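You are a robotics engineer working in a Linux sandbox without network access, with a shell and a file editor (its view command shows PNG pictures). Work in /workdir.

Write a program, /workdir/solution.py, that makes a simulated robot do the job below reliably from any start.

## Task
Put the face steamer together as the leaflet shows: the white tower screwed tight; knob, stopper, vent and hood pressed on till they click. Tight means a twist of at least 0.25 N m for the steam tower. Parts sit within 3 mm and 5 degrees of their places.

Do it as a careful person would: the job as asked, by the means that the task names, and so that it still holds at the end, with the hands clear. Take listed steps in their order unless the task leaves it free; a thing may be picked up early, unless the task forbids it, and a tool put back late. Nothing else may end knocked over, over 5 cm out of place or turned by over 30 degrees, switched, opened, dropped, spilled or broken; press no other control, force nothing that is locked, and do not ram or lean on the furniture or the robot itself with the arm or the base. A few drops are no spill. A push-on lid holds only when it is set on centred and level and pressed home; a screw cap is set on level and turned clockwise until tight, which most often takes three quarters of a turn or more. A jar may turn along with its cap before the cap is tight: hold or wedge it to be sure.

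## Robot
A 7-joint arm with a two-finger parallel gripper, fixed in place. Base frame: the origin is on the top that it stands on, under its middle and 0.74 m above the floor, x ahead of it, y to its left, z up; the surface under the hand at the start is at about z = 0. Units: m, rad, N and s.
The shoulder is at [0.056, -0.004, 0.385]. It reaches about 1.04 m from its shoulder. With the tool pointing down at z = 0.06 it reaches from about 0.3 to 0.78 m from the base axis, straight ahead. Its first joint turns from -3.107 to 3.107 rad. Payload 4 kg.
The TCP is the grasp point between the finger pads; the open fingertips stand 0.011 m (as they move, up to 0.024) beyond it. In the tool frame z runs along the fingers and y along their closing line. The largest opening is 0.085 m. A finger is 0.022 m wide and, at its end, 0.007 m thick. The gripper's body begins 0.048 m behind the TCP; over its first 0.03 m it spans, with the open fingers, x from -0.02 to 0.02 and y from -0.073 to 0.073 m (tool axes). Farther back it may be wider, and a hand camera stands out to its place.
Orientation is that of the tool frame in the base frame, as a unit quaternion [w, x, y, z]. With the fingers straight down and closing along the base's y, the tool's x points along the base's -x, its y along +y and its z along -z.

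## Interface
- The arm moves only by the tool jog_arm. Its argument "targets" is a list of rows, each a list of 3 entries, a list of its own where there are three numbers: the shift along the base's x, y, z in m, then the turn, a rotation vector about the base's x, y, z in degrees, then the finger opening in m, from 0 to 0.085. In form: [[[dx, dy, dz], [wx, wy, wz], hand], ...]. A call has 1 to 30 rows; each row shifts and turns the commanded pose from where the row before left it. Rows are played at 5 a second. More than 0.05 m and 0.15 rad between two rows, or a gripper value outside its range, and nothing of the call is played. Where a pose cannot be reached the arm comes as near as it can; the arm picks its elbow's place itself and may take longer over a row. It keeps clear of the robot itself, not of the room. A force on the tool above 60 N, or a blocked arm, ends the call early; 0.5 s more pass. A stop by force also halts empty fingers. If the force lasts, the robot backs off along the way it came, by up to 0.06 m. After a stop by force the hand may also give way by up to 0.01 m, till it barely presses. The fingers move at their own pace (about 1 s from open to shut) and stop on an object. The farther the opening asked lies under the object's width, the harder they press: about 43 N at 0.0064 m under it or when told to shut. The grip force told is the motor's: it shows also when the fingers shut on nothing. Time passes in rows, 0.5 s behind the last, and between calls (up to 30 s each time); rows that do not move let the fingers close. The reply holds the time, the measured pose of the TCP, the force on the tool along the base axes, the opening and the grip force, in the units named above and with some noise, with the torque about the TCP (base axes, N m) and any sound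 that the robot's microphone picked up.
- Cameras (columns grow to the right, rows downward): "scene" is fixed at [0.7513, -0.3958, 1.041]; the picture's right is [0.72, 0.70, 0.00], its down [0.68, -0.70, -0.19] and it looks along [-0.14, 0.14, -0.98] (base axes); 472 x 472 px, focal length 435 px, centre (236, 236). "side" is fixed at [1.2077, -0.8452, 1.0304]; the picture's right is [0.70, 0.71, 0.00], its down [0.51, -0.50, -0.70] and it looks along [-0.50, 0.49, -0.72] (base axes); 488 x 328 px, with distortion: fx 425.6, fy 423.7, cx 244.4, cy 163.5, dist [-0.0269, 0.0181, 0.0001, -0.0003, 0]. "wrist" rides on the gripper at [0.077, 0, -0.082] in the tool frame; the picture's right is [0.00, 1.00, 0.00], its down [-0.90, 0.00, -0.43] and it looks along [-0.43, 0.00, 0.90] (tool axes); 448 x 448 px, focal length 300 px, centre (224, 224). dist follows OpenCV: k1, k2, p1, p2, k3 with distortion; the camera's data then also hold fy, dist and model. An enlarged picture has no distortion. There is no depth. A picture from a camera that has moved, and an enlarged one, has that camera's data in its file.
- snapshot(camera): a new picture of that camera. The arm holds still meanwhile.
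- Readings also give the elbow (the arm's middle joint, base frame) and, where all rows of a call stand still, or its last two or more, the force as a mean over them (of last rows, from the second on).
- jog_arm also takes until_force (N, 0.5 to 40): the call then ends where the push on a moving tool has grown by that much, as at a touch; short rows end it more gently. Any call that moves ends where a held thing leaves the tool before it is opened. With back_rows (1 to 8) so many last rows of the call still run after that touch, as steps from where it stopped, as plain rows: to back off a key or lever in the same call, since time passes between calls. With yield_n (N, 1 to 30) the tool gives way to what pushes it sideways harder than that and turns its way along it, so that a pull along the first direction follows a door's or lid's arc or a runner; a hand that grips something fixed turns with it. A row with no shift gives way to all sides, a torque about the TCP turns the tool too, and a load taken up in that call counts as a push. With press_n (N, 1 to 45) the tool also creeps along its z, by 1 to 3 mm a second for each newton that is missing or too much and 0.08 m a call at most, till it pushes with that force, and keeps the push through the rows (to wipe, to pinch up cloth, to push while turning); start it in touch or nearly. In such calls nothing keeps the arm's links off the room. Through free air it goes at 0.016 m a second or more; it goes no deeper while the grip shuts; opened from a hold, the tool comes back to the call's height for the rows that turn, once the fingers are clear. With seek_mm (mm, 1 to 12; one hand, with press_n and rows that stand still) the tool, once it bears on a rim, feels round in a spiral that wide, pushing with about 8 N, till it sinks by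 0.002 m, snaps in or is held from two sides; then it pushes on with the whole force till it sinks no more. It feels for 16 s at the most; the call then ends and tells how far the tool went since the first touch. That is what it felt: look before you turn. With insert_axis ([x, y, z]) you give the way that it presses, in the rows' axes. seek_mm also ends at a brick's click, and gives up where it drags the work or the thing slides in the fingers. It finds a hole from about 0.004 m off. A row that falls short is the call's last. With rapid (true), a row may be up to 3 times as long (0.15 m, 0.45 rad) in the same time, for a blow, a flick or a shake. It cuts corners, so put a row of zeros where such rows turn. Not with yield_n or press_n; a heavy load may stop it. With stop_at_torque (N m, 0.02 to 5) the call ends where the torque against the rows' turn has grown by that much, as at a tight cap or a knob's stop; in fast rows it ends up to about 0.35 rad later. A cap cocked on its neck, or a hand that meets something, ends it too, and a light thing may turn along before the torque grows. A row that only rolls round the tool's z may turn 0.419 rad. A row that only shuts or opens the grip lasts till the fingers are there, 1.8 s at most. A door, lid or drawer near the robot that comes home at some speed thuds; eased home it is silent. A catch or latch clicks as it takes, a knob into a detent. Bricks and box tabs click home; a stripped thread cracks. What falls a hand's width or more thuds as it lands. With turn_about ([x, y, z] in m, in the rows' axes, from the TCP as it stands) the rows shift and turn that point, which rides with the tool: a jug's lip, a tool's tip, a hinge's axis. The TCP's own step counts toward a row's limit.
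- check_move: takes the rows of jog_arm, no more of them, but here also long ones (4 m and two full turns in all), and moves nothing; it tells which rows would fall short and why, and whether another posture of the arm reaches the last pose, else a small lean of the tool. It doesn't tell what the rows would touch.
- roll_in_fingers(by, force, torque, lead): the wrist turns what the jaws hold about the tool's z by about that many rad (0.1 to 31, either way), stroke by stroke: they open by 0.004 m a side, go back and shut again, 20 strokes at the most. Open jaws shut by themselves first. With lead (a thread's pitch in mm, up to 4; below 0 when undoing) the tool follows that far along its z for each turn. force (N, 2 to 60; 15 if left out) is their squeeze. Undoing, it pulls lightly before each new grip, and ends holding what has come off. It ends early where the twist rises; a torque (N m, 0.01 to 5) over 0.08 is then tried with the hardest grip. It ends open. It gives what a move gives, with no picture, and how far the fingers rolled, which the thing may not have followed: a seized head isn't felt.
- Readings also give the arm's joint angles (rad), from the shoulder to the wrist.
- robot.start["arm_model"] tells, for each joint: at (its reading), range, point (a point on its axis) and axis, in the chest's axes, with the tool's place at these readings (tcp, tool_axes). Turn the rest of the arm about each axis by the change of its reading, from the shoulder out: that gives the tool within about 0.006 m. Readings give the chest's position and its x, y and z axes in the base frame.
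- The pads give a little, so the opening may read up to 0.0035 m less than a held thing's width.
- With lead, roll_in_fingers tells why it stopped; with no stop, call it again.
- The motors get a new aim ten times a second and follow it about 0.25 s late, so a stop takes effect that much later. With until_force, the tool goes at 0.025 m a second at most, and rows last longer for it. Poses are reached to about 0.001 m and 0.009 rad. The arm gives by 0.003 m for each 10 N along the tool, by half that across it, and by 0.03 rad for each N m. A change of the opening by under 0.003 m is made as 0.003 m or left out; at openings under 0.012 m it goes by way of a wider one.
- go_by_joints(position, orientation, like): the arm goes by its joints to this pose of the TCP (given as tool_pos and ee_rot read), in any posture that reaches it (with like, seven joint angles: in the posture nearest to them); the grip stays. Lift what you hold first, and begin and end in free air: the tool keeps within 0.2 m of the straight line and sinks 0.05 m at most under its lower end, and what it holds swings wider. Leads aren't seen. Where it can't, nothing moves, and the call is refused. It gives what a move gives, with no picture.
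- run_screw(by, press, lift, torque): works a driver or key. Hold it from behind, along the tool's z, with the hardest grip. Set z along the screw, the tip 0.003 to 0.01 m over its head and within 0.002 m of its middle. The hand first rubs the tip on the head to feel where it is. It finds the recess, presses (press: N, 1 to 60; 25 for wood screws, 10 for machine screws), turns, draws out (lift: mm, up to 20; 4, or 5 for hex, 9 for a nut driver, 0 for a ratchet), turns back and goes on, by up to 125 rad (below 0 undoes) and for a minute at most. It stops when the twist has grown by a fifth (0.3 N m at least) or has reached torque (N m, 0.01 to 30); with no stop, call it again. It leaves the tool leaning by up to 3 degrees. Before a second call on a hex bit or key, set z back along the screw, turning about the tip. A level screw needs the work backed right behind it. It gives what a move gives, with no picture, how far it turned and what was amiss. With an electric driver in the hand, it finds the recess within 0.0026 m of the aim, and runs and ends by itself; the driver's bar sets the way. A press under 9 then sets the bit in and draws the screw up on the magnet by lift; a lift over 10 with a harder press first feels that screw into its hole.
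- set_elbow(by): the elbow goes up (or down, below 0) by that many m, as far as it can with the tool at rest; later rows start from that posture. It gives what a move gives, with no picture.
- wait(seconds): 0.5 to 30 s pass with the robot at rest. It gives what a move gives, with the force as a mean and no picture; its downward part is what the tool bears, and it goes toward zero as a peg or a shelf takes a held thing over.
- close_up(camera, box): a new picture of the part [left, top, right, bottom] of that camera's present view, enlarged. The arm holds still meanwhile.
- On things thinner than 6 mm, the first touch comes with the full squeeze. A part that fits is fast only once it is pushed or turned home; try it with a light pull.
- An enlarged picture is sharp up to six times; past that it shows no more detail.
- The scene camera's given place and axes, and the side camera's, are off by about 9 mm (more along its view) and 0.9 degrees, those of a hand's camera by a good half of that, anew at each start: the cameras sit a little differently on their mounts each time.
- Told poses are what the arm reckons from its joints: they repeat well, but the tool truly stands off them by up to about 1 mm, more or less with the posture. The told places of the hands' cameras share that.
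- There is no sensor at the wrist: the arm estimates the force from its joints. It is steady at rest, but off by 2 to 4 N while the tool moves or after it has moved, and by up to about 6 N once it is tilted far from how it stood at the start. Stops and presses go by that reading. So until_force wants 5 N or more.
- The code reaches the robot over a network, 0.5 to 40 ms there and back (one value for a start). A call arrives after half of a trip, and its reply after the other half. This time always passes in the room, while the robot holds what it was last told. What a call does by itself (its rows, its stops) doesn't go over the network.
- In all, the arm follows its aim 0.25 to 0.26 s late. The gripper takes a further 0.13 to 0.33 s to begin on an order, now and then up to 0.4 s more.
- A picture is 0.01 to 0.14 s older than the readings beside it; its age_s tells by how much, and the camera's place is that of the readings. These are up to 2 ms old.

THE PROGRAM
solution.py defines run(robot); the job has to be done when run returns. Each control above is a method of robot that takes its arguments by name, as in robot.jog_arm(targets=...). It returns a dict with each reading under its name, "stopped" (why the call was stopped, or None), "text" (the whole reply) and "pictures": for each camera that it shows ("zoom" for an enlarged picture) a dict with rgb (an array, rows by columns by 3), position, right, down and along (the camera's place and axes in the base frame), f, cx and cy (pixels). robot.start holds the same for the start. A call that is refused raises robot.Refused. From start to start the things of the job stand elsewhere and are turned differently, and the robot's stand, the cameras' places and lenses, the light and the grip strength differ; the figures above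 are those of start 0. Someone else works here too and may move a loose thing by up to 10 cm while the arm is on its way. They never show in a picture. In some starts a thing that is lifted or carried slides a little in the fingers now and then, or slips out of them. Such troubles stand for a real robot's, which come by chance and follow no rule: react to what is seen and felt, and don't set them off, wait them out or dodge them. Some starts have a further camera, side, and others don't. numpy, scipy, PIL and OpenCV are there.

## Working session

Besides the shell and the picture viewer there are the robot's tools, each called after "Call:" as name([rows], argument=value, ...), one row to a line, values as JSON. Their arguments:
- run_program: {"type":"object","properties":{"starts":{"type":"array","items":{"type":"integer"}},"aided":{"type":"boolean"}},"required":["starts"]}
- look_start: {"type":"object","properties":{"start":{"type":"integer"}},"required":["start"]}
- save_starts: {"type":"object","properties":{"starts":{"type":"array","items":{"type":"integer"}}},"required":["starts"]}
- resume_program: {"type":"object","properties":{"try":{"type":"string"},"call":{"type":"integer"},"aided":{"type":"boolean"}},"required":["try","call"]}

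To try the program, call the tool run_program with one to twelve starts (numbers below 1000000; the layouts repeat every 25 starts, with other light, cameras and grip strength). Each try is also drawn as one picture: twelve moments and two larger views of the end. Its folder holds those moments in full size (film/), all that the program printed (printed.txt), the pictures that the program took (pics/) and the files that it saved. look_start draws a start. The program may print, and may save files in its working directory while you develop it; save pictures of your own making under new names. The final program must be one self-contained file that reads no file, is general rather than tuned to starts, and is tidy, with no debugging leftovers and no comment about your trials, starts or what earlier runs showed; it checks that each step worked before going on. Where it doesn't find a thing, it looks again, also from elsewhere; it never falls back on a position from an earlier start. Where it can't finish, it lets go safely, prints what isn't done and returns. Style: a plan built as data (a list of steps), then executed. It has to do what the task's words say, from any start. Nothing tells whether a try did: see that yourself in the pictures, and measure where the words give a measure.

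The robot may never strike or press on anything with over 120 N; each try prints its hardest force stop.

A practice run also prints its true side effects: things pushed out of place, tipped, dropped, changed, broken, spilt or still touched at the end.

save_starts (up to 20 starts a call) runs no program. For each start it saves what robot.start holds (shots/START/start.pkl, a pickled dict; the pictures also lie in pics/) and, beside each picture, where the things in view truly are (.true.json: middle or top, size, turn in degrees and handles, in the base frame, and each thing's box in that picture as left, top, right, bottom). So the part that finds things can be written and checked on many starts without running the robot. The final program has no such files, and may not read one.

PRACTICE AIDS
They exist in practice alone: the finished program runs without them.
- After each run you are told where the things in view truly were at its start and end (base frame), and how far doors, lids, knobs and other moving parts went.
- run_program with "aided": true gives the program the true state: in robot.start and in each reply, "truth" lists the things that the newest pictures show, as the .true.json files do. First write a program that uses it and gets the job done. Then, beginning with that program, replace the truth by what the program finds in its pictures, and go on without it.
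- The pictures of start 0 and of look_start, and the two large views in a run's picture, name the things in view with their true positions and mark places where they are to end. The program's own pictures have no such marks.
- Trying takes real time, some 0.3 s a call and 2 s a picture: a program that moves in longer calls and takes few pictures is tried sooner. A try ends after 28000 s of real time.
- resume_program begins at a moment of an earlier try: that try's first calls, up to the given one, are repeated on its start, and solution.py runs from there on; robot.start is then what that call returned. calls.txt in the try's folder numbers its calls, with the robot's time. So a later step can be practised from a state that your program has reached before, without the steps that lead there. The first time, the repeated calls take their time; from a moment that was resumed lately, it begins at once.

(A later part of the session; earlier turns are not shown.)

```bash
cd /workdir; cat w/src/1_geometry.py; cat w/dev/common.py w/dev/watch.py
```

```text
"""Put the face steamer together as its leaflet shows.

The things are found by matching models of their shapes to the edges and colours in the pictures.
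Grasps and paths are chosen against those models, and PLAN lists the leaflet's steps.
Lengths are in metres, except in the tables of shapes, which are in millimetres.
"""
import contextlib
import heapq
import itertools
import re
from collections import namedtuple
from functools import cached_property, lru_cache

import cv2
import numpy as np
from scipy.spatial.transform import Rotation

MM = 0.001
DEG = np.pi / 180
UP = np.array([0.0, 0.0, 1.0])


class Setback(Exception):
    """Something did not work as planned; the step may be tried again."""


# ------------------------------------------------------------------------------------- geometry

def norm(v):
    return np.sqrt(np.einsum("...i,...i", v, v))


def unit(v):
    return v / np.maximum(norm(v), 1e-12)[..., None]


def wrap(angle):
    return (angle + np.pi) % (2 * np.pi) - np.pi


def turn(vector):
    return Rotation.from_rotvec(vector).as_matrix()


def turn_between(R_from, R_to):
    return Rotation.from_matrix(R_to @ np.swapaxes(R_from, -1, -2)).as_rotvec()


def about_z(angle):
    c, s, o = np.cos(angle), np.sin(angle), np.zeros_like(angle)
    return np.array([[c, s, o], [-s, c, o], [o, o, o + 1]]).T


def about_y(angle):
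    c, s, o = np.cos(angle), np.sin(angle), np.zeros_like(angle)
    return np.array([[c, o, -s], [o, o + 1, o], [s, o, c]]).T


def swing_to(axis):
    """The shortest turn, as a rotation vector, that takes the z axis to this one."""
    side = np.cross(UP, axis)
    return unit(side) * np.arctan2(norm(side), axis[2])


class Pose(namedtuple("Pose", "p R")):
    """A place and an orientation."""

    def out(self, points):
        return points @ self.R.T + self.p

    def into(self, points):
        return (points - self.p) @ self.R

    def times(self, other):
        return Pose(self.out(other.p), self.R @ other.R)

    def inverse(self):
        return Pose(-self.p @ self.R, self.R.T)

    def shifted(self, shift):
        return Pose(self.p + shift, self.R)

    def turned(self, vector, centre):
        R = turn(vector)
        return Pose(centre + R @ (self.p - centre), R @ self.R)


def sample(image, u, v):
    """The image's interpolated values at columns u and rows v."""
    shape, count = u.shape + image.shape[2:], u.size
    if count == 0:
        return np.zeros(shape, np.float32)
    width = min(count, 4096)
    maps = [np.resize(a.astype(np.float32), (-(-count // width), width)) for a in (u, v)]
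    values = cv2.remap(image, *maps, cv2.INTER_LINEAR, borderMode=cv2.BORDER_REPLICATE)
    return values.reshape((-1,) + image.shape[2:])[:count].reshape(shape)


def box_distance(points, centre, half):
    over = np.abs(points - centre) - half
    return norm(np.maximum(over, 0)) + np.minimum(over.max(-1), 0)


def level_grid(half_x, half_y, step):
    """Rows of points at z = 0 round the origin."""
    x, y = np.meshgrid(*(np.arange(-round(half / step), round(half / step) + 1) * step
                         for half in (half_x, half_y)))
    return np.stack([x, y, 0 * x], -1)


def box_surface(counts):
    """Points on the box from -1 to 1, so many along each axis."""
    grid = np.array(list(itertools.product(*(np.linspace(-1, 1, count) for count in counts))))
    return grid[np.abs(grid).max(1) == 1]


def line_points(a, b, step):
    """Points along a straight edge, and its direction at each."""
    count = max(1, int(norm(b - a) / step))
    share = (np.arange(count)[:, None] + 0.5) / count
    return a + (b - a) * share, np.tile(unit(b - a), (count, 1))


def ring_points(radius, height, step):
    """Points round a level circle, and its direction at each."""
    angle = np.linspace(0, 2 * np.pi, max(8, int(2 * np.pi * radius / step)), endpoint=False)
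    c, s = np.cos(angle), np.sin(angle)
    return np.stack([radius * c, radius * s, 0 * c + height], 1), np.stack([-s, c, 0 * c], 1)


def joined(pieces):
    return tuple(np.vstack(column) for column in zip(*pieces))


class Lathe:
    """A round shape: a (radius, height) profile, listed anticlockwise, and lines painted on it."""

    CELL = 0.00025
    RIM = 0.004

    def __init__(self, profile, lines=()):
        start = np.array(profile, float) * MM
        end = np.roll(start, -1, 0)
        normal = unit(end - start)[:, ::-1] * [1, -1]
        sharp = ((normal * np.roll(normal, 1, 0)).sum(1) < 0.9) & (start[:, 0] > 0)
        self.rings = np.vstack([start[sharp], np.reshape(lines, (-1, 2)) * MM])
        self.walls = [wall for wall in zip(start, end, normal) if wall[0][0] + wall[1][0] > 0]
        self.radius, self.height = start.max(0)
        self.centre = UP * self.height / 2
        self.size = np.hypot(self.radius, self.height / 2)
        self.field = self.distance_field()
        rings = [ring_points(*a + (b - a) * t, 0.005)[0] for a, b, _ in self.walls
                 for t in np.arange(0, 1, 0.005 / norm(b - a))]
        self.skin = np.vstack(rings)

    def distance_field(self):
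        r, z = np.meshgrid(np.arange(0, self.radius + self.RIM, self.CELL),
                           np.arange(-self.RIM, self.height + self.RIM, self.CELL))
        grid = np.stack([r, z], -1)
        distance, inside = np.ones(r.shape), np.zeros(r.shape, bool)
        for a, b, _ in self.walls:
            share = np.clip((grid - a) @ (b - a) / norm(b - a) ** 2, 0, 1)
            distance = np.minimum(distance, norm(grid - a - share[..., None] * (b - a)))
            if a[1] != b[1]:
                crossing = a[0] + (z - a[1]) / (b[1] - a[1]) * (b[0] - a[0])
                inside ^= ((a[1] > z) != (b[1] > z)) & (r < crossing)
        return np.where(inside, -distance, distance).astype(np.float32)

    def distance(self, points):
        u = np.hypot(points[..., 0], points[..., 1]) / self.CELL
        v = (points[..., 2] + self.RIM) / self.CELL
        near_u, near_v = np.minimum(u, self.field.shape[1] - 1), np.clip(v, 0, len(self.field) - 1)
        return sample(self.field, near_u, near_v) + np.hypot(u - near_u, v - near_v) * self.CELL

    def outline(self, eye, step):
        """Points and directions of the edges that can show to an eye at this place."""
        pieces = [ring_points(r, z, step) for r, z in self.rings]
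        away, side = max(np.hypot(eye[0], eye[1]), 1e-6), np.arctan2(eye[1], eye[0])
        for a, b, normal in self.walls:
            if normal[0] > 0.05 and norm(b - a) > step:
                cosine = (a[0] - normal[1] * (eye[2] - a[1]) / normal[0]) / away
                for sign in (-1, 1) if abs(cosine) < 1 else ():
                    plane = np.array([about_z(side + sign * np.arccos(cosine))[:, 0], UP])
                    pieces.append(line_points(a @ plane, b @ plane, step))
        return joined(pieces)



import pickle, time
TRUTH = {}
LOG = []
def note_truth(r):
    for t in r.get("truth", []) or []:
        TRUTH[t["name"].split()[-1] if t["name"] != "crank knob" else "crank"] = t
def true_thing(name):
    t = TRUTH[name]
    R = about_z(t["yaw"] * DEG)
    if name == "tower" and t["tilt"] > 45:
        R = R @ about_y(90.0 * DEG)
    return Thing(name, Pose(np.array(t["centre"]) - R @ UP * SHAPES[name].height / 2, R))
_call = Arm.call
STD = ('time_s','tool_pos','ee_rot','contact_force','wrist_torque','finger_gap','grip_force','joint','elbow','chest','stops so far')
def show(arm, tag=''):
    l = arm.reading
    print(f"{tag} t{l['time_s']} p{np.round(np.array(l['tool_pos'])*1000,1)} F{l['contact_force']} M{l['wrist_torque']} gap{l['finger_gap']} {l['grip_force']} {(l['stopped'] or '')[:50]}", [x[:60] for x in l['text'].split('\n') if not x.startswith(STD + ('stopped', 'hardest', 'mean'))] or '')
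_look = Arm.look
class Spy:
    def __init__(s, robot):
        s.r = robot; s.n = 0; note_truth(robot.start)
        pics = robot.start.setdefault('pictures', {})
        for c in ('scene', 'wrist'):
            if c not in pics:
                r = robot.snapshot(camera=c); pics[c] = r['pictures'][c]; note_truth(r)
    def __getattr__(s, k):
        v = getattr(s.r, k)
        if k in ("start", "Refused"): return v
        def f(**a):
            r = v(**a); s.n += 1; note_truth(r)
            rows = a.get('targets'); d = np.round(np.sum([x[0] for x in rows], 0) * 1000, 1) if rows else ''
            o = {x: y for x, y in a.items() if x not in ('targets', 'like', 'box')}
            extra = [x[:110] for x in r['text'].split('\n') if not x.startswith(STD)] if k not in ('snapshot', 'close_up') else ''
            with open('trace.txt', 'a') as fh:
                fh.write(f"{s.n} {k} {len(rows) if rows else ''} {d} {round(rows[-1][2],4) if rows else ''} {o or ''} | t{r.get('time_s')} p{np.round(np.array(r.get('tool_pos',0))*1000,1)} F{r.get('contact_force')} M{r.get('wrist_torque')} g{r.get('finger_gap')} {r.get('grip_force')} q{np.round(r.get('joint angles',0),2)} {extra}\n")
            return r
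        return f
def look(self, *a, **k):
    v = _look(self, *a, **k)
    LOG.append(dict(n=self.robot.n, rgb=v.rgb, f=v.f, cx=v.middle[0] + .5, cy=v.middle[1] + .5, position=v.told.p, right=v.told.R[:, 0], down=v.told.R[:, 1], along=v.told.R[:, 2], gap=v.gap, mount=v.mount.copy(), truth=dict(TRUTH)))
    return v
Arm.look = look
def overlay(view, things, others=()):
    S = 2
    im = cv2.resize(view.rgb, None, fx=S, fy=S, interpolation=cv2.INTER_CUBIC)
    for t in things:
        pts, _, _ = view.edges(t, list(others), 300)
        for u, v in view.project(pts):
            cv2.circle(im, (int((u + .5) * S * 16 - 8), int((v + .5) * S * 16 - 8)), 14, (255, 0, 0), -1, cv2.LINE_AA, 4)
    return im
def save_overlay(name, view, things, others=()):
    cv2.imwrite(name + ".jpg", overlay(view, things, others)[..., ::-1], [1, 88])

import traceback
def err(thing):
    T = TRUTH.get(thing.name)
    if not T: return 'no truth'
    return f"err{np.round((thing.centre - (UP*0 + T['centre']))[:2 if thing.name in ('base','leaflet') else 3] * 1000).astype(int)} tilt{thing.tilt / DEG:.0f}/{T['tilt']}"
def wrapm(cls, name, after=None, before=None):
    f = getattr(cls, name)
    def g(self, *a, **k):
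        if before: before(self, *a, **k)
        r = f(self, *a, **k)
        if after: after(self, r, *a, **k)
        return r
    setattr(cls, name, g)
LAST = {}
_em = edge_match
def edge_match(thing, view, others, length=0.0005):
    r = _em(thing, view, others, length); LAST[thing.name] = np.round(r, 2); LAST['view'] = view; LAST['others'] = others; return r
def say(job, *a):
    with open('say.txt', 'a') as fh: print(f"[{job.arm.robot.n}]", *a, file=fh)
def shot(job, tag, *things):
    save_overlay(f"{job.arm.robot.n:04d}_{tag}", LAST['view'], things, LAST['others'])
def a_confirm(job, r, thing, *a):
    say(job, 'confirm', thing.name, r, LAST[thing.name], err(thing)); shot(job, 'confirm_' + thing.name, thing)
wrapm(Survey, 'confirm', a_confirm)
def a_track(job, r, name, view):
    if not r and LAST[name][1] > 0.15: say(job, 'track fails', name, LAST[name], err(job.things[name]))
wrapm(Survey, 'track', a_track)
wrapm(Survey, 'place_leaflet', lambda job, r, s: say(job, 'leaflet', err(job.things['leaflet']), np.round(job.arm.mounts['scene'][:3] * 1000), (np.round(turn_between(true_thing('leaflet').pose.R, job.things['leaflet'].pose.R)[2] / DEG, 1) if 'leaflet' in TRUTH else '')))
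wrapm(Survey, 'calibrate', lambda job, r: say(job, 'mount', np.round(job.arm.mounts['wrist'] * 1000, 1), LAST['base'], err(job.things['base'])))
wrapm(Survey, 'vantage', lambda job, r, t, *a: say(job, 'visit', np.round(t, 2), r is not None, sorted(job.lost)))
wrapm(Survey, 'look_round', lambda job, r: say(job, 'surveyed', job.arm.reading['time_s'], 'cpu', round(time.process_time()), [(n, err(t)) for n, t in job.things.items()]))
def a_sight(job, r, part, *a):
    LOG[-1]['fit'] = (part.name, tuple(part.pose))
    say(job, 'sight', part.name, LAST[part.name], err(part), 'gap', job.arm.gap, job.arm.grip_force); shot(job, 'sight_' + part.name, part)
wrapm(Job, 'sight', a_sight)
wrapm(Job, 'pick', before=lambda job, r: say(job, 'PICK', r.part.name, f'cost {r.cost:.2f} lean {np.arccos(-r.grasp.tool.R[2,2])/DEG:.0f} tool {np.arccos(-r.tool.R[2,2])/DEG:.0f}', np.round(r.tool.p, 3), np.round(r.grasp.tool.p * 1000, 1), round(r.grasp.opened, 4)))
def b_hold(job): job._h = job.in_hand
def a_hold(job, r):
    d = job.in_hand.p - job._h.p; p = job.held
    say(job, 'hold', p.name, np.round(_em(p, LAST['view'], LAST['others']), 2), round(job.first_match, 2), 'slid', np.round(d * 1000, 1), np.round(turn_between(job._h.R, job.in_hand.R) / DEG, 1), err(p), f'foot {job.foot_height():.1f}', TRUTH[p.name]['foot_top_z'], job.arm.gap, job.arm.grip_force); shot(job, 'hold_' + p.name, p)
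wrapm(Job, 'check_hold', a_hold, b_hold)
def a_seat(job, r, step):
    say(job, 'seat', LAST['base'], err(job.things['base'])); shot(job, 'seat_' + step.part, job.things['base'])
wrapm(Job, 'sight_seat', a_seat)
def a_on(job, r, step):
    T = TRUTH[step.part]; say(job, 'on seat', step.part, np.round(_em(r, LAST['view'], LAST['others']), 2), f'z {r.pose.p[2] * 1000:.1f} tilt {r.tilt/DEG:.1f} true', T['foot_top_z'], T['tilt'])
wrapm(Job, 'see_on_seat', lambda job, r, step: (a_on(job, r, step), shot(job, 'on_' + step.part, r)))
wrapm(Job, 'take_in_hand', lambda job, r, p: r and say(job, 'in hand', p.name, np.round(job.in_hand.p * 1000, 1), np.round((job.first_fit.p - job.in_hand.p) * 1000, 1)))
wrapm(Job, 'put_down', lambda job, r: say(job, 'put down', np.round(job.arm.tool.p, 3)))
wrapm(Job, 'twist', lambda job, r, t: say(job, 'twist', len(t), r, job.arm.reading['wrist_torque'], np.round(job.arm.tool.p[2] * 1000, 1)))
wrapm(Job, 'back_off', before=lambda job, step: say(job, 'BACK OFF', sys.exc_info()[1]))
wrapm(Job, 'assemble', lambda job, r, s: say(job, 'DONE', s.part, job.arm.reading['time_s'], 'cpu', round(time.process_time())))
import sys
_run = run
def run(robot):
    try:
        _run(Spy(robot))
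    except Exception:
        print(traceback.format_exc()[-900:])
    finally:
        pickle.dump(LOG, open('log.pkl', 'wb')); pickle.dump(TRUTH, open('end.pkl', 'wb'))
```

```bash
cd /workdir; cat runs/034_start6/say.txt | tail -40; tail -30 runs/034_start6/trace.txt; tail -5 runs/034_start6/calls.txt
```

```text
[117] sight filter [0.72 0.97] err[-2  0  0] tilt0/0 gap 0.0299 0.0
[121] sight filter [0.72 0.7 ] err[-1 -1  0] tilt0/0 gap 0.0121 29.1
[121] in hand filter [ 0.3  0.5 69. ] [-0.9  0.   0.6]
[127] hold filter [0.49 0.71] 0.75 slid [0. 0. 0.] [0. 0. 0.] err[0 0 0] tilt0/0 foot 106.9 [0.107, 0.165] 0.0121 29.2
[129] seat [0.79 0.38] err[-2  0] tilt0/0
[132] hold filter [0.7  0.56] 0.75 slid [0. 0. 0.] [0. 0. 0.] err[-1  0  0] tilt0/0 foot 63.7 [0.064, 0.122] 0.0121 29.1
[139] track fails cup [0.14 0.16] err[-2  0  0] tilt0/0
[140] seat [0.72 0.78] err[-1  0] tilt0/0
[141] on seat filter [0.72 0.3 ] z 62.1 tilt 0.6 true [0.064, 0.122] 0
[151] seat [0.72 0.53] err[-1  0] tilt0/0
[152] on seat filter [0.81 0.33] z 27.5 tilt 0.5 true [0.028, 0.086] 0
[152] DONE filter 194.1 cpu 29
[152] PICK seal cost 0.81 lean 0 tool 0 [ 0.246 -0.424  0.028] [ 0.  22.8 27.5] 0.0259
[158] sight seal [0.77 0.84] err[-1  1  0] tilt0/0 gap 0.026 0.1
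[160] sight seal [0.74 0.77] err[-1  0  0] tilt0/0 gap 0.026 0.0
[164] sight seal [0.75 0.66] err[-1  0  0] tilt0/0 gap 0.0077 44.3
[164] in hand seal [-0.1 23.3 27.6] [0.  0.  0.2]
[170] hold seal [0.68 0.66] 0.76 slid [-1.   0.  -0.8] [ 0.  -0.3 -0. ] err[-2  0  0] tilt0/0 foot 107.2 [0.107, 0.115] 0.0077 43.7
[172] seat [0.67 0.37] err[-2  0] tilt0/0
[178] hold seal [0.59 0.62] 0.76 slid [0. 0. 0.] [0. 0. 0.] err[-1 -1  1] tilt0/1 foot 69.6 [0.069, 0.077] 0.0077 43.8
[186] seat [0.59 0.74] err[-1  0] tilt0/0
[187] on seat seal [0.82 0.22] z 67.6 tilt 0.3 true [0.069, 0.077] 1
[235] seat [0.67 0.73] err[-1  0] tilt0/0
[236] on seat seal [0.73 0.29] z 51.1 tilt 0.3 true [0.052, 0.06] 0
[236] DONE seal 328.0 cpu 33
[238] PICK tower cost 2.22 lean 30 tool 60 [ 0.245 -0.239  0.032] [ 5.   0.  49.8] 0.0716
[247] sight tower [0.76 0.61] err[-1 -1  0] tilt90/91 gap 0.0721 0.0
[249] sight tower [0.59 1.  ] err[-1 -2  0] tilt90/91 gap 0.0721 0.1
[253] sight tower [0.72 0.78] err[-1 -1  0] tilt90/91 gap 0.0529 42.9
[253] in hand tower [19.7  1.1 45.7] [0.1 0.  0.1]
[257] BACK OFF the robot refused a move (it found no way there; nothing moved)
[261] BACK OFF the robot refused a move (it found no way there; nothing moved)
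[265] BACK OFF the robot refused a move (it found no way there; nothing moved)
[269] BACK OFF the robot refused a move (it found no way there; nothing moved)
[273] BACK OFF the robot refused a move (it found no way there; nothing moved)
[278] BACK OFF the robot refused a move (it found no way there; nothing moved)
[282] BACK OFF the robot refused a move (it found no way there; nothing moved)
[286] BACK OFF the robot refused a move (it found no way there; nothing moved)
[290] BACK OFF the robot refused a move (it found no way there; nothing moved)
[294] BACK OFF the robot refused a move (it found no way there; nothing moved)
275 snapshot    {'camera': 'scene'} | tNone p0 FNone MNone gNone None q0 
276 snapshot    {'camera': 'scene'} | tNone p0 FNone MNone gNone None q0 
277 jog_arm 1 [0. 0. 0.] 0.0456  | t385.5 p[ 244.9 -240.5  140.2] F[0.1, 1.6, -2.2] M[0.01, 0.36, 0.14] g0.0529 42.6 q[-0.31  1.18 -0.5   2.44  1.49  1.46  2.65] ['mean force: [0.03, 1.65, -2.24]']
278 go_by_joints    {'position': [0.2449000000000001, -0.24050000000000005, 0.16], 'orientation': [-0.3940137907240171, -0.5330186559794448, 0.6820238712532481, -0.3090108155678206]} | t386.6 p[ 244.8 -240.5  160.6] F[-0.1, 0.4, -2.9] M[0.0, 0.42, 0.11] g0.0529 42.7 q[-0.35  1.13 -0.57  2.46  1.45  1.5   2.69] []
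279 jog_arm 1 [0. 0. 0.] 0.0456  | t387.3 p[ 244.9 -240.6  160.4] F[0.6, 1.0, -2.5] M[-0.07, 0.36, 0.11] g0.0529 42.9 q[-0.35  1.13 -0.56  2.46  1.46  1.5   2.68] ['mean force: [0.62, 1.01, -2.43]']
280 snapshot    {'camera': 'scene'} | tNone p0 FNone MNone gNone None q0 
281 snapshot    {'camera': 'scene'} | tNone p0 FNone MNone gNone None q0 
282 jog_arm 1 [0. 0. 0.] 0.0456  | t389.1 p[ 244.9 -240.6  160.4] F[0.6, 1.1, -2.4] M[-0.06, 0.36, 0.12] g0.0529 42.4 q[-0.35  1.13 -0.56  2.46  1.46  1.5   2.68] ['mean force: [0.6, 1.01, -2.42]']
283 jog_arm 1 [0. 0. 0.] 0.0456  | t389.9 p[ 244.9 -240.6  160.4] F[0.6, 1.0, -2.4] M[-0.06, 0.35, 0.11] g0.0529 42.5 q[-0.35  1.13 -0.56  2.46  1.46  1.5   2.68] ['mean force: [0.6, 1.0, -2.43]']
284 snapshot    {'camera': 'scene'} | tNone p0 FNone MNone gNone None q0 
285 snapshot    {'camera': 'scene'} | tNone p0 FNone MNone gNone None q0 
286 jog_arm 1 [0. 0. 0.] 0.0456  | t391.8 p[ 244.9 -240.6  160.4] F[0.7, 0.9, -2.4] M[-0.05, 0.37, 0.09] g0.0529 43.0 q[-0.35  1.13 -0.56  2.46  1.46  1.5   2.68] ['mean force: [0.61, 0.99, -2.44]']
287 jog_arm 1 [0. 0. 0.] 0.0456  | t392.6 p[ 244.9 -240.6  160.4] F[0.7, 0.9, -2.4] M[-0.05, 0.37, 0.09] g0.0529 42.5 q[-0.35  1.13 -0.56  2.46  1.46  1.5   2.68] ['mean force: [0.62, 0.99, -2.44]']
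288 snapshot    {'camera': 'scene'} | tNone p0 FNone MNone gNone None q0 
289 snapshot    {'camera': 'scene'} | tNone p0 FNone MNone gNone None q0 
290 jog_arm 1 [0. 0. 0.] 0.0456  | t394.5 p[ 244.9 -240.6  160.4] F[0.6, 1.0, -2.4] M[-0.07, 0.36, 0.1] g0.0529 42.0 q[-0.35  1.13 -0.56  2.46  1.46  1.5   2.68] ['mean force: [0.64, 0.99, -2.44]']
291 jog_arm 1 [0. 0. 0.] 0.0456  | t395.3 p[ 244.9 -240.6  160.4] F[0.6, 0.9, -2.5] M[-0.05, 0.36, 0.09] g0.0529 42.6 q[-0.35  1.13 -0.56  2.46  1.46  1.5   2.68] ['mean force: [0.64, 1.0, -2.45]']
292 snapshot    {'camera': 'scene'} | tNone p0 FNone MNone gNone None q0 
293 snapshot    {'camera': 'scene'} | tNone p0 FNone MNone gNone None q0 
294 jog_arm 1 [0. 0. 0.] 0.0456  | t397.1 p[ 244.9 -240.6  160.4] F[0.6, 0.9, -2.4] M[-0.05, 0.36, 0.09] g0.0529 42.8 q[-0.35  1.13 -0.56  2.46  1.46  1.5   2.68] ['mean force: [0.66, 1.0, -2.44]']
295 jog_arm 1 [0. 0. 0.] 0.0456  | t397.9 p[ 244.9 -240.6  160.4] F[0.7, 1.0, -2.4] M[-0.06, 0.36, 0.09] g0.0529 42.6 q[-0.35  1.13 -0.56  2.46  1.46  1.5   2.68] ['mean force: [0.67, 0.98, -2.43]']
296 snapshot    {'camera': 'scene'} | tNone p0 FNone MNone gNone None q0 
297 snapshot    {'camera': 'scene'} | tNone p0 FNone MNone gNone None q0 
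298 jog_arm 1 [0. 0. 0.] 0.0456  | t399.8 p[ 244.9 -240.6  160.4] F[0.7, 1.1, -2.5] M[-0.08, 0.37, 0.09] g0.0529 42.3 q[-0.35  1.13 -0.56  2.46  1.46  1.5   2.68] ['mean force: [0.65, 1.02, -2.43]']
299 jog_arm 30 [   0.    0. -119.] 0.0456 {'until_force': 6} | t406.4 p[ 244.6 -240.8   40.3] F[-0.5, 1.0, -1.8] M[-0.09, 0.17, 0.24] g0.0529 42.8 q[-0.31  1.48 -0.41  2.29  1.65  1.49  2.53] []
300 jog_arm 9 [  0.    0.  -35.7] 0.0456 {'until_force': 6} | t407.7 p[ 244.2 -241.5   32.5] F[-0.4, 0.7, -0.5] M[0.03, 0.26, 0.22] g0.0529 42.5 q[-0.31  1.5  -0.41  2.28  1.66  1.5   2.52] ['stopped in row 4: the force on the tool changed by as much as was asked; the commanded pose now lies on the ro']
301 jog_arm 1 [0. 0. 0.] 0.0656  | t408.8 p[ 245.2 -241.    32.5] F[-0.2, 0.8, -0.9] M[-0.01, 0.18, 0.36] g0.066 0.0 q[-0.31  1.5  -0.41  2.27  1.66  1.5   2.53] ['mean force: [-0.3, 0.78, -0.8]']
302 jog_arm 3 [ 0.  0. 30.] 0.0656  | t409.9 p[ 245.1 -240.4   62.6] F[-0.7, 0.1, -2.6] M[-0.09, 0.36, 0.07] g0.066 0.1 q[-0.31  1.42 -0.44  2.33  1.62  1.5   2.54] []
303 jog_arm 4 [ 0.   0.  62.6] 0.0656  | t411.2 p[ 244.6 -240.7  125.2] F[0.7, 0.3, -1.5] M[-0.11, 0.41, -0.05] g0.066 0.0 q[-0.33  1.24 -0.51  2.43  1.52  1.5   2.62] []
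304 jog_arm 1 [0. 0. 0.] 0.0656  | t411.9 p[ 244.5 -240.6  124.7] F[0.7, 0.3, -1.5] M[-0.12, 0.42, -0.04] g0.066 0.0 q[-0.33  1.24 -0.51  2.43  1.52  1.5   2.62] ['mean force: [0.72, 0.39, -1.57]']
300 407.7 s jog_arm
301 408.8 s jog_arm
302 409.9 s jog_arm
303 411.2 s jog_arm
304 411.9 s jog_arm
```

```bash
cd /workdir; sed -n 237,275p runs/034_start6/trace.txt | cut -c1-330; cat w/src/2_shapes.py | sed -n 150,290p
```

```text
237 snapshot    {'camera': 'scene'} | tNone p0 FNone MNone gNone None q0 
238 snapshot    {'camera': 'scene'} | tNone p0 FNone MNone gNone None q0 
239 jog_arm 1 [0. 0. 0.] 0.0716  | t333.4 p[ 655.7 -310.6  128.6] F[1.7, 0.3, -0.7] M[-0.01, 0.12, 0.25] g0.0721 0.2 q[-0.64  1.2  -0.5   0.81  0.49  1.23  0.27] ['mean force: [1.67, 0.37, -0.72]']
240 go_by_joints    {'position': [0.6560000000000001, -0.3102, 0.15999999999999998], 'orientation': [-0.0019999940000269617, 0.9999970000135, 0.0009999970000136688, -0.0009999970000135491]} | t335.0 p[ 655.3 -310.3  159.9] F[0.2, -0.3, -1.3] M[0.21, 0.16, 0.06] g0.0721 0.1 q[-0.72  1.22 -0.79  0.78  0.75  1.35  0.18] []
241 go_by_joints    {'position': [0.5052216920223656, -0.3206930874938537, 0.16000000000000014], 'orientation': [0.16217842016979742, 0.9404944434750118, -0.29292474695678156, 0.05799529674173639]} | t339.2 p[ 505.8 -321.   160.8] F[0.1, 0.9, -0.4] M[0.07, 0.21, 0.22] g0.0721 0.1 q[-0.93  0.94 -0.82  1.66  1.23  1.03 -1.04] []
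242 go_by_joints    {'position': [0.36589781134646326, -0.2957611413461231, 0.16000000000000006], 'orientation': [0.2989352598540292, 0.773169594378801, -0.534501149000499, 0.16478777400423555]} | t343.7 p[ 365.8 -295.5  159.8] F[-0.5, 0.2, -0.5] M[0.14, 0.07, 0.31] g0.0721 0.0 q[-0.76  0.85 -0.67  2.2   1.61  1.16 -2.36] []
243 go_by_joints    {'position': [0.24484630141271063, -0.23920079800033892, 0.1599999999999999], 'orientation': [-0.394077806998852, -0.5330178665794673, 0.6825627838573337, -0.3077380087525355]} | t358.9 p[ 244.8 -239.7  160.1] F[-0.9, 0.8, -2.7] M[-0.17, 0.28, 0.21] g0.0721 0.0 q[-0.35  1.14 -0.57  2.46  1.45  1.51  2.68] []
244 go_by_joints    {'position': [0.24484630141271063, -0.239200798000339, 0.12650961277496217], 'orientation': [-0.39407780699885187, -0.5330178665794673, 0.6825627838573338, -0.30773800875253554]} | t359.8 p[ 244.7 -239.2  126.5] F[-0.1, -0.5, -2.0] M[-0.15, 0.34, 0.13] g0.0721 0.1 q[-0.31  1.23 -0.49  2.43  1.52  1.47  2.62] 
245 snapshot    {'camera': 'wrist'} | tNone p0 FNone MNone gNone None q0 
246 jog_arm 4 [ -0.   -1.2 -38.5] 0.0716 {'until_force': 9} | t362.1 p[ 244.6 -240.4   87.9] F[0.6, 0.6, -2.1] M[-0.14, 0.38, 0.11] g0.0721 0.0 q[-0.3   1.34 -0.44  2.38  1.58  1.47  2.56] []
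247 close_up    {'camera': 'wrist'} | tNone p0 FNone MNone gNone None q0 
248 jog_arm 5 [  0.4   0.1 -56.2] 0.0716 {'until_force': 9} | t364.9 p[ 245.  -240.8   32.5] F[1.2, 0.3, -0.3] M[0.26, 0.34, 0.08] g0.0721 0.1 q[-0.29  1.49 -0.39  2.28  1.66  1.47  2.52] []
249 close_up    {'camera': 'wrist'} | tNone p0 FNone MNone gNone None q0 
250 jog_arm 1 [0. 0. 0.] 0.0576  | t366.2 p[ 244.9 -240.7   32.5] F[1.1, 0.2, -0.4] M[0.27, 0.33, 0.07] g0.058 0.0 q[-0.29  1.49 -0.39  2.28  1.66  1.47  2.52] ['mean force: [1.11, 0.27, -0.35]']
251 jog_arm 1 [0. 0. 0.] 0.0456  | t368.0 p[ 244.9 -240.6   32.5] F[1.2, 0.4, 0.1] M[0.23, 0.32, 0.08] g0.0529 42.9 q[-0.29  1.49 -0.39  2.28  1.66  1.47  2.52] ['mean force: [1.13, 0.32, -0.17]']
252 jog_arm 2 [0. 0. 0.] 0.0456  | t368.9 p[ 244.9 -240.6   32.5] F[1.1, 0.4, 0.0] M[0.28, 0.32, 0.1] g0.0529 42.9 q[-0.29  1.49 -0.39  2.28  1.66  1.47  2.52] ['mean force: [1.12, 0.37, -0.15]']
253 close_up    {'camera': 'wrist'} | tNone p0 FNone MNone gNone None q0 
254 jog_arm 3 [ 0.  0. 30.] 0.0456  | t370.2 p[ 245.2 -240.6   62.3] F[0.4, 0.3, -3.4] M[-0.17, 0.62, 0.0] g0.0529 43.0 q[-0.29  1.41 -0.41  2.33  1.62  1.46  2.54] []
255 snapshot    {'camera': 'scene'} | tNone p0 FNone MNone gNone None q0 
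256 snapshot    {'camera': 'scene'} | tNone p0 FNone MNone gNone None q0 
257 jog_arm 4 [ 0.  -0.  77.8] 0.0456  | t372.5 p[ 244.8 -240.6  140.6] F[-0.6, 1.5, -2.5] M[0.02, 0.3, 0.23] g0.0529 42.5 q[-0.32  1.18 -0.5   2.44  1.49  1.46  2.65] []
258 jog_arm 1 [-0.  0.  0.] 0.0456  | t373.4 p[ 244.9 -240.5  140.2] F[0.0, 1.8, -2.3] M[0.0, 0.35, 0.15] g0.0529 42.5 q[-0.31  1.18 -0.5   2.44  1.49  1.46  2.65] ['mean force: [0.01, 1.68, -2.29]']
259 snapshot    {'camera': 'scene'} | tNone p0 FNone MNone gNone None q0 
260 snapshot    {'camera': 'scene'} | tNone p0 FNone MNone gNone None q0 
261 jog_arm 1 [0. 0. 0.] 0.0456  | t375.1 p[ 244.9 -240.5  140.2] F[0.0, 1.6, -2.3] M[-0.01, 0.35, 0.14] g0.0529 42.6 q[-0.31  1.18 -0.5   2.44  1.49  1.46  2.65] ['mean force: [0.02, 1.68, -2.3]']
262 jog_arm 1 [0. 0. 0.] 0.0456  | t375.9 p[ 244.9 -240.5  140.2] F[-0.1, 1.6, -2.2] M[0.02, 0.35, 0.16] g0.0529 42.8 q[-0.31  1.18 -0.5   2.44  1.49  1.46  2.65] ['mean force: [0.02, 1.66, -2.3]']
263 snapshot    {'camera': 'scene'} | tNone p0 FNone MNone gNone None q0 
264 snapshot    {'camera': 'scene'} | tNone p0 FNone MNone gNone None q0 
265 jog_arm 1 [0. 0. 0.] 0.0456  | t377.7 p[ 244.9 -240.5  140.2] F[0.1, 1.6, -2.3] M[0.0, 0.36, 0.15] g0.0529 43.1 q[-0.31  1.18 -0.5   2.44  1.49  1.46  2.65] ['mean force: [0.04, 1.64, -2.27]']
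266 jog_arm 1 [0. 0. 0.] 0.0456  | t378.5 p[ 244.9 -240.5  140.2] F[0.0, 1.6, -2.2] M[0.02, 0.35, 0.15] g0.0529 42.5 q[-0.31  1.18 -0.5   2.44  1.49  1.46  2.65] ['mean force: [0.05, 1.6, -2.27]']
267 snapshot    {'camera': 'scene'} | tNone p0 FNone MNone gNone None q0 
268 snapshot    {'camera': 'scene'} | tNone p0 FNone MNone gNone None q0 
269 jog_arm 1 [0. 0. 0.] 0.0456  | t380.2 p[ 244.9 -240.5  140.2] F[0.1, 1.6, -2.2] M[0.01, 0.35, 0.14] g0.0529 42.2 q[-0.31  1.18 -0.5   2.44  1.49  1.46  2.65] ['mean force: [0.03, 1.63, -2.26]']
270 jog_arm 1 [0. 0. 0.] 0.0456  | t381.0 p[ 244.9 -240.5  140.2] F[0.0, 1.7, -2.2] M[0.01, 0.34, 0.15] g0.0529 42.3 q[-0.31  1.18 -0.5   2.44  1.49  1.46  2.65] ['mean force: [0.04, 1.63, -2.26]']
271 snapshot    {'camera': 'scene'} | tNone p0 FNone MNone gNone None q0 
272 snapshot    {'camera': 'scene'} | tNone p0 FNone MNone gNone None q0 
273 jog_arm 1 [0. 0. 0.] 0.0456  | t382.8 p[ 244.9 -240.5  140.2] F[0.0, 1.7, -2.3] M[0.0, 0.35, 0.15] g0.0529 42.4 q[-0.31  1.18 -0.5   2.44  1.49  1.46  2.65] ['mean force: [0.04, 1.64, -2.25]']
274 jog_arm 1 [0. 0. 0.] 0.0456  | t383.6 p[ 244.9 -240.5  140.2] F[-0.1, 1.7, -2.2] M[0.01, 0.34, 0.16] g0.0529 42.2 q[-0.31  1.18 -0.5   2.44  1.49  1.46  2.65] ['mean force: [0.04, 1.65, -2.25]']
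275 snapshot    {'camera': 'scene'} | tNone p0 FNone MNone gNone None q0 

    @property
    def skin(self):
        return self.pose.out(self.shape.skin)

    def distance(self, points):
        return self.shape.distance(self.pose.into(points))


# ------------------------------------------------------------------------------------- the robot

SHOULDER = np.array([0.06, 0.0, 0.385])
UPPER_ARM, FOREARM, WRIST_TO_TCP = 0.4208, 0.3143, 0.3095
WRIST_RANGE = (0.256, 0.722)
JOINT_SIGNS = np.array([1, 1, -1, 1, -1, 1, -1])
JOINT_LIMITS = np.array([2.9, 2.1, 2.9, 2.52, 2.9, 1.94, 2.9])
# The postures tried for a pose: how far the elbow is swung to the right, which way the wrist bends.
SWINGS, BENDS = np.array(list(itertools.product(np.arange(-90, 91, 10) * DEG, (1, -1)))).T
LINK_RADIUS = 0.055
# Lamps stand out from the wall: this high, this far, and at least this far along it from the robot.
LAMP_HEIGHT, LAMP_REACH, LAMP_GAP = 0.68, 0.39, 0.29
STAND = (np.array([0.02, 0.033, 0.0]), np.array([0.108, 0.177, 0.103]))  # its middle and half size
MAST, MAST_RADIUS = np.array([-0.045, 0.165, 0.0]), 0.04  # it stands on the stand
CAMERA = Pose(np.array([0.077, 0.0, -0.082]),
              np.column_stack([[0, 1, 0], unit(np.array([-0.903, 0, -0.43])),
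                               unit(np.array([-0.43, 0, 0.903]))]))
FINGERS_DOWN = np.diag([1.0, -1.0, -1.0])
OPEN = 0.085
FINGER_REACH = 0.047  # how far the fingers can go over a thing before it meets the palm


def fingertip(gap):
    """How far the fingertips stand beyond the TCP."""
    return np.interp(gap / MM, (0, 12, 25, 40, 55, 70, 85),
                     (23.9, 24.1, 23.7, 22.3, 19.8, 16.2, 10.8)) * MM


@lru_cache(None)
def hand_boxes(gap_mm):
    """The hand as boxes (centre, half size) in the tool frame; the first four are the fingers."""
    y, z = gap_mm / 2, fingertip(gap_mm * MM) / MM
    paired = [(11, y, y + 7, z - 38, z), (7.5, y + 7, y + 14, z - 46, z - 6),
              (18, y + 1, y + 14, z - 50, z - 38), (14, y + 14, y + 32, z - 60, z - 41)]
    spans = [((-x, x), sorted((s * y0, s * y1)), (z0, z1))
             for x, y0, y1, z0, z1 in paired for s in (-1, 1)]
    spans += [((-20, 20), (-70, 70), (-96, -48)), ((-38, 38), (-38, 38), (-160, -97)),
              ((36, 97), (-16, 16), (-120, -80)), ((-56, -32), (-18, 18), (-121, -81)),
              ((30, 78), (-50, 50), (-172, -133)), ((-42, 42), (-42, 42), (-350, -160))]
    spans = np.array(spans) * MM
    return list(zip(spans.mean(2), (spans[..., 1] - spans[..., 0]) / 2))


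@lru_cache(None)
def hand_skin(gap_mm):
    """Points on the hand's surface, and for each whether it lies on a finger."""
    points, on_finger = [], []
    for index, (centre, half) in enumerate(hand_boxes(gap_mm)):
        step = 0.008 if index < 4 else 0.014 if index < 9 else 0.025
        points.append(centre + half * box_surface(np.ceil(2 * half / step).astype(int) + 1))
        on_finger += [index < 4] * len(points[-1])
    return np.vstack(points), np.array(on_finger)


def bearing(point):
    """The direction of a point as seen from the arm's first joint."""
    return np.arctan2(point[1] - SHOULDER[1], point[0] - SHOULDER[0])


def tool_axes(heading, lean=0.0):
    """The tool with its camera on the side of this heading and the fingers leaning that way."""
    return about_z(heading) @ about_y(-lean) @ FINGERS_DOWN


def wrist_at(tool):
    return tool.p - WRIST_TO_TCP * tool.R[:, 2]


def postures(tool):
    """The joint angles that reach a pose, one row for each of SWINGS and BENDS."""
    wrist = wrist_at(tool) - SHOULDER
    span, right = norm(wrist), unit(np.cross(wrist, UP))
    along = (span ** 2 + UPPER_ARM ** 2 - FOREARM ** 2) / (2 * span)
    outward = np.c_[np.cos(SWINGS), np.sin(SWINGS)] @ [np.cross(right, unit(wrist)), right]
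    elbow = unit(wrist) * along + outward * np.sqrt(max(UPPER_ARM ** 2 - along ** 2, 0))
    R, angles = np.eye(3), []
    for link, sign in ((elbow, 1), (wrist - elbow, 1), (tool.R[:, 2], BENDS)):
        x, y, z = np.einsum("...i,...ij->j...", link, R)
        angles += [np.arctan2(sign * y, sign * x), sign * np.arctan2(np.hypot(x, y), z)]
        R = R @ about_z(angles[-2]) @ about_y(angles[-1])
    x, y, _ = (-tool.R[:, 0] @ R).T
    return np.stack(angles + [np.arctan2(y, x)], 1) * JOINT_SIGNS


def linkage(joints):
    """The places and axes of the joints, and the tool's pose, for one posture or for rows of them."""
    place, R, places, axes = SHOULDER + 0 * joints[..., :3], np.eye(3), [], []
    for angle, sign, length in zip(joints.T, JOINT_SIGNS,
                                   (0, UPPER_ARM, 0, FOREARM, 0, WRIST_TO_TCP, 0)):
        R = R @ (about_y if length else about_z)(sign * angle)
        places.append(place)
        axes.append(sign * R[..., 1 if length else 2])
        place = place + length * R[..., 2]
    return np.array(places), np.array(axes), Pose(place, R @ about_z(np.pi))


def foresee(joints, poses):
    """The postures through these poses, as the arm finds them when jogged: with the least motion."""
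    for pose in poses:
        for share in (0.5, 1, 1):
            places, axes, tool = linkage(joints)
            slopes = np.concatenate([np.cross(axes, tool.p - places), axes], -1)
            miss = np.concatenate([pose.p - tool.p, turn_between(tool.R, pose.R)], -1)
            inverse = np.linalg.pinv(np.moveaxis(slopes, 0, -2), 0.01)
            joints = joints + share * np.einsum("...i,...ij->...j", miss, inverse)
        yield joints


def to_polar(tool):
    """A pose as bearing, radius, height, lean (two numbers) and twist, which blend well on a path."""
    side = bearing(tool.p)
    R = about_z(-side) @ tool.R @ FINGERS_DOWN
    lean = swing_to(R[:, 2])
    twist = turn(-lean) @ R
    return np.array([side, norm((tool.p - SHOULDER)[:2]), tool.p[2], lean[0], lean[1],
                     np.arctan2(twist[1, 0], twist[0, 0])])


def from_polar(polar):
    """The pose for these polar numbers, drawn in or pushed out as far as the arm's reach demands."""
    side, radius, height, lean_x, lean_y, twist = polar
    R = turn([lean_x, lean_y, 0]) @ about_z(twist) @ FINGERS_DOWN
    back = WRIST_TO_TCP * R[:, 2]
    across = back[1] ** 2 + (height - back[2] - SHOULDER[2]) ** 2
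    near, far = (back[0] + np.sqrt(max(span ** 2 - across, 0.1 ** 2))
                 for span in (WRIST_RANGE[0] + 1e-5, WRIST_RANGE[1] - 1e-5))
    place = about_z(side) @ [np.clip(radius, near, far), 0, height] + SHOULDER * [1, 1, 0]
    return Pose(place, about_z(side) @ R)
```

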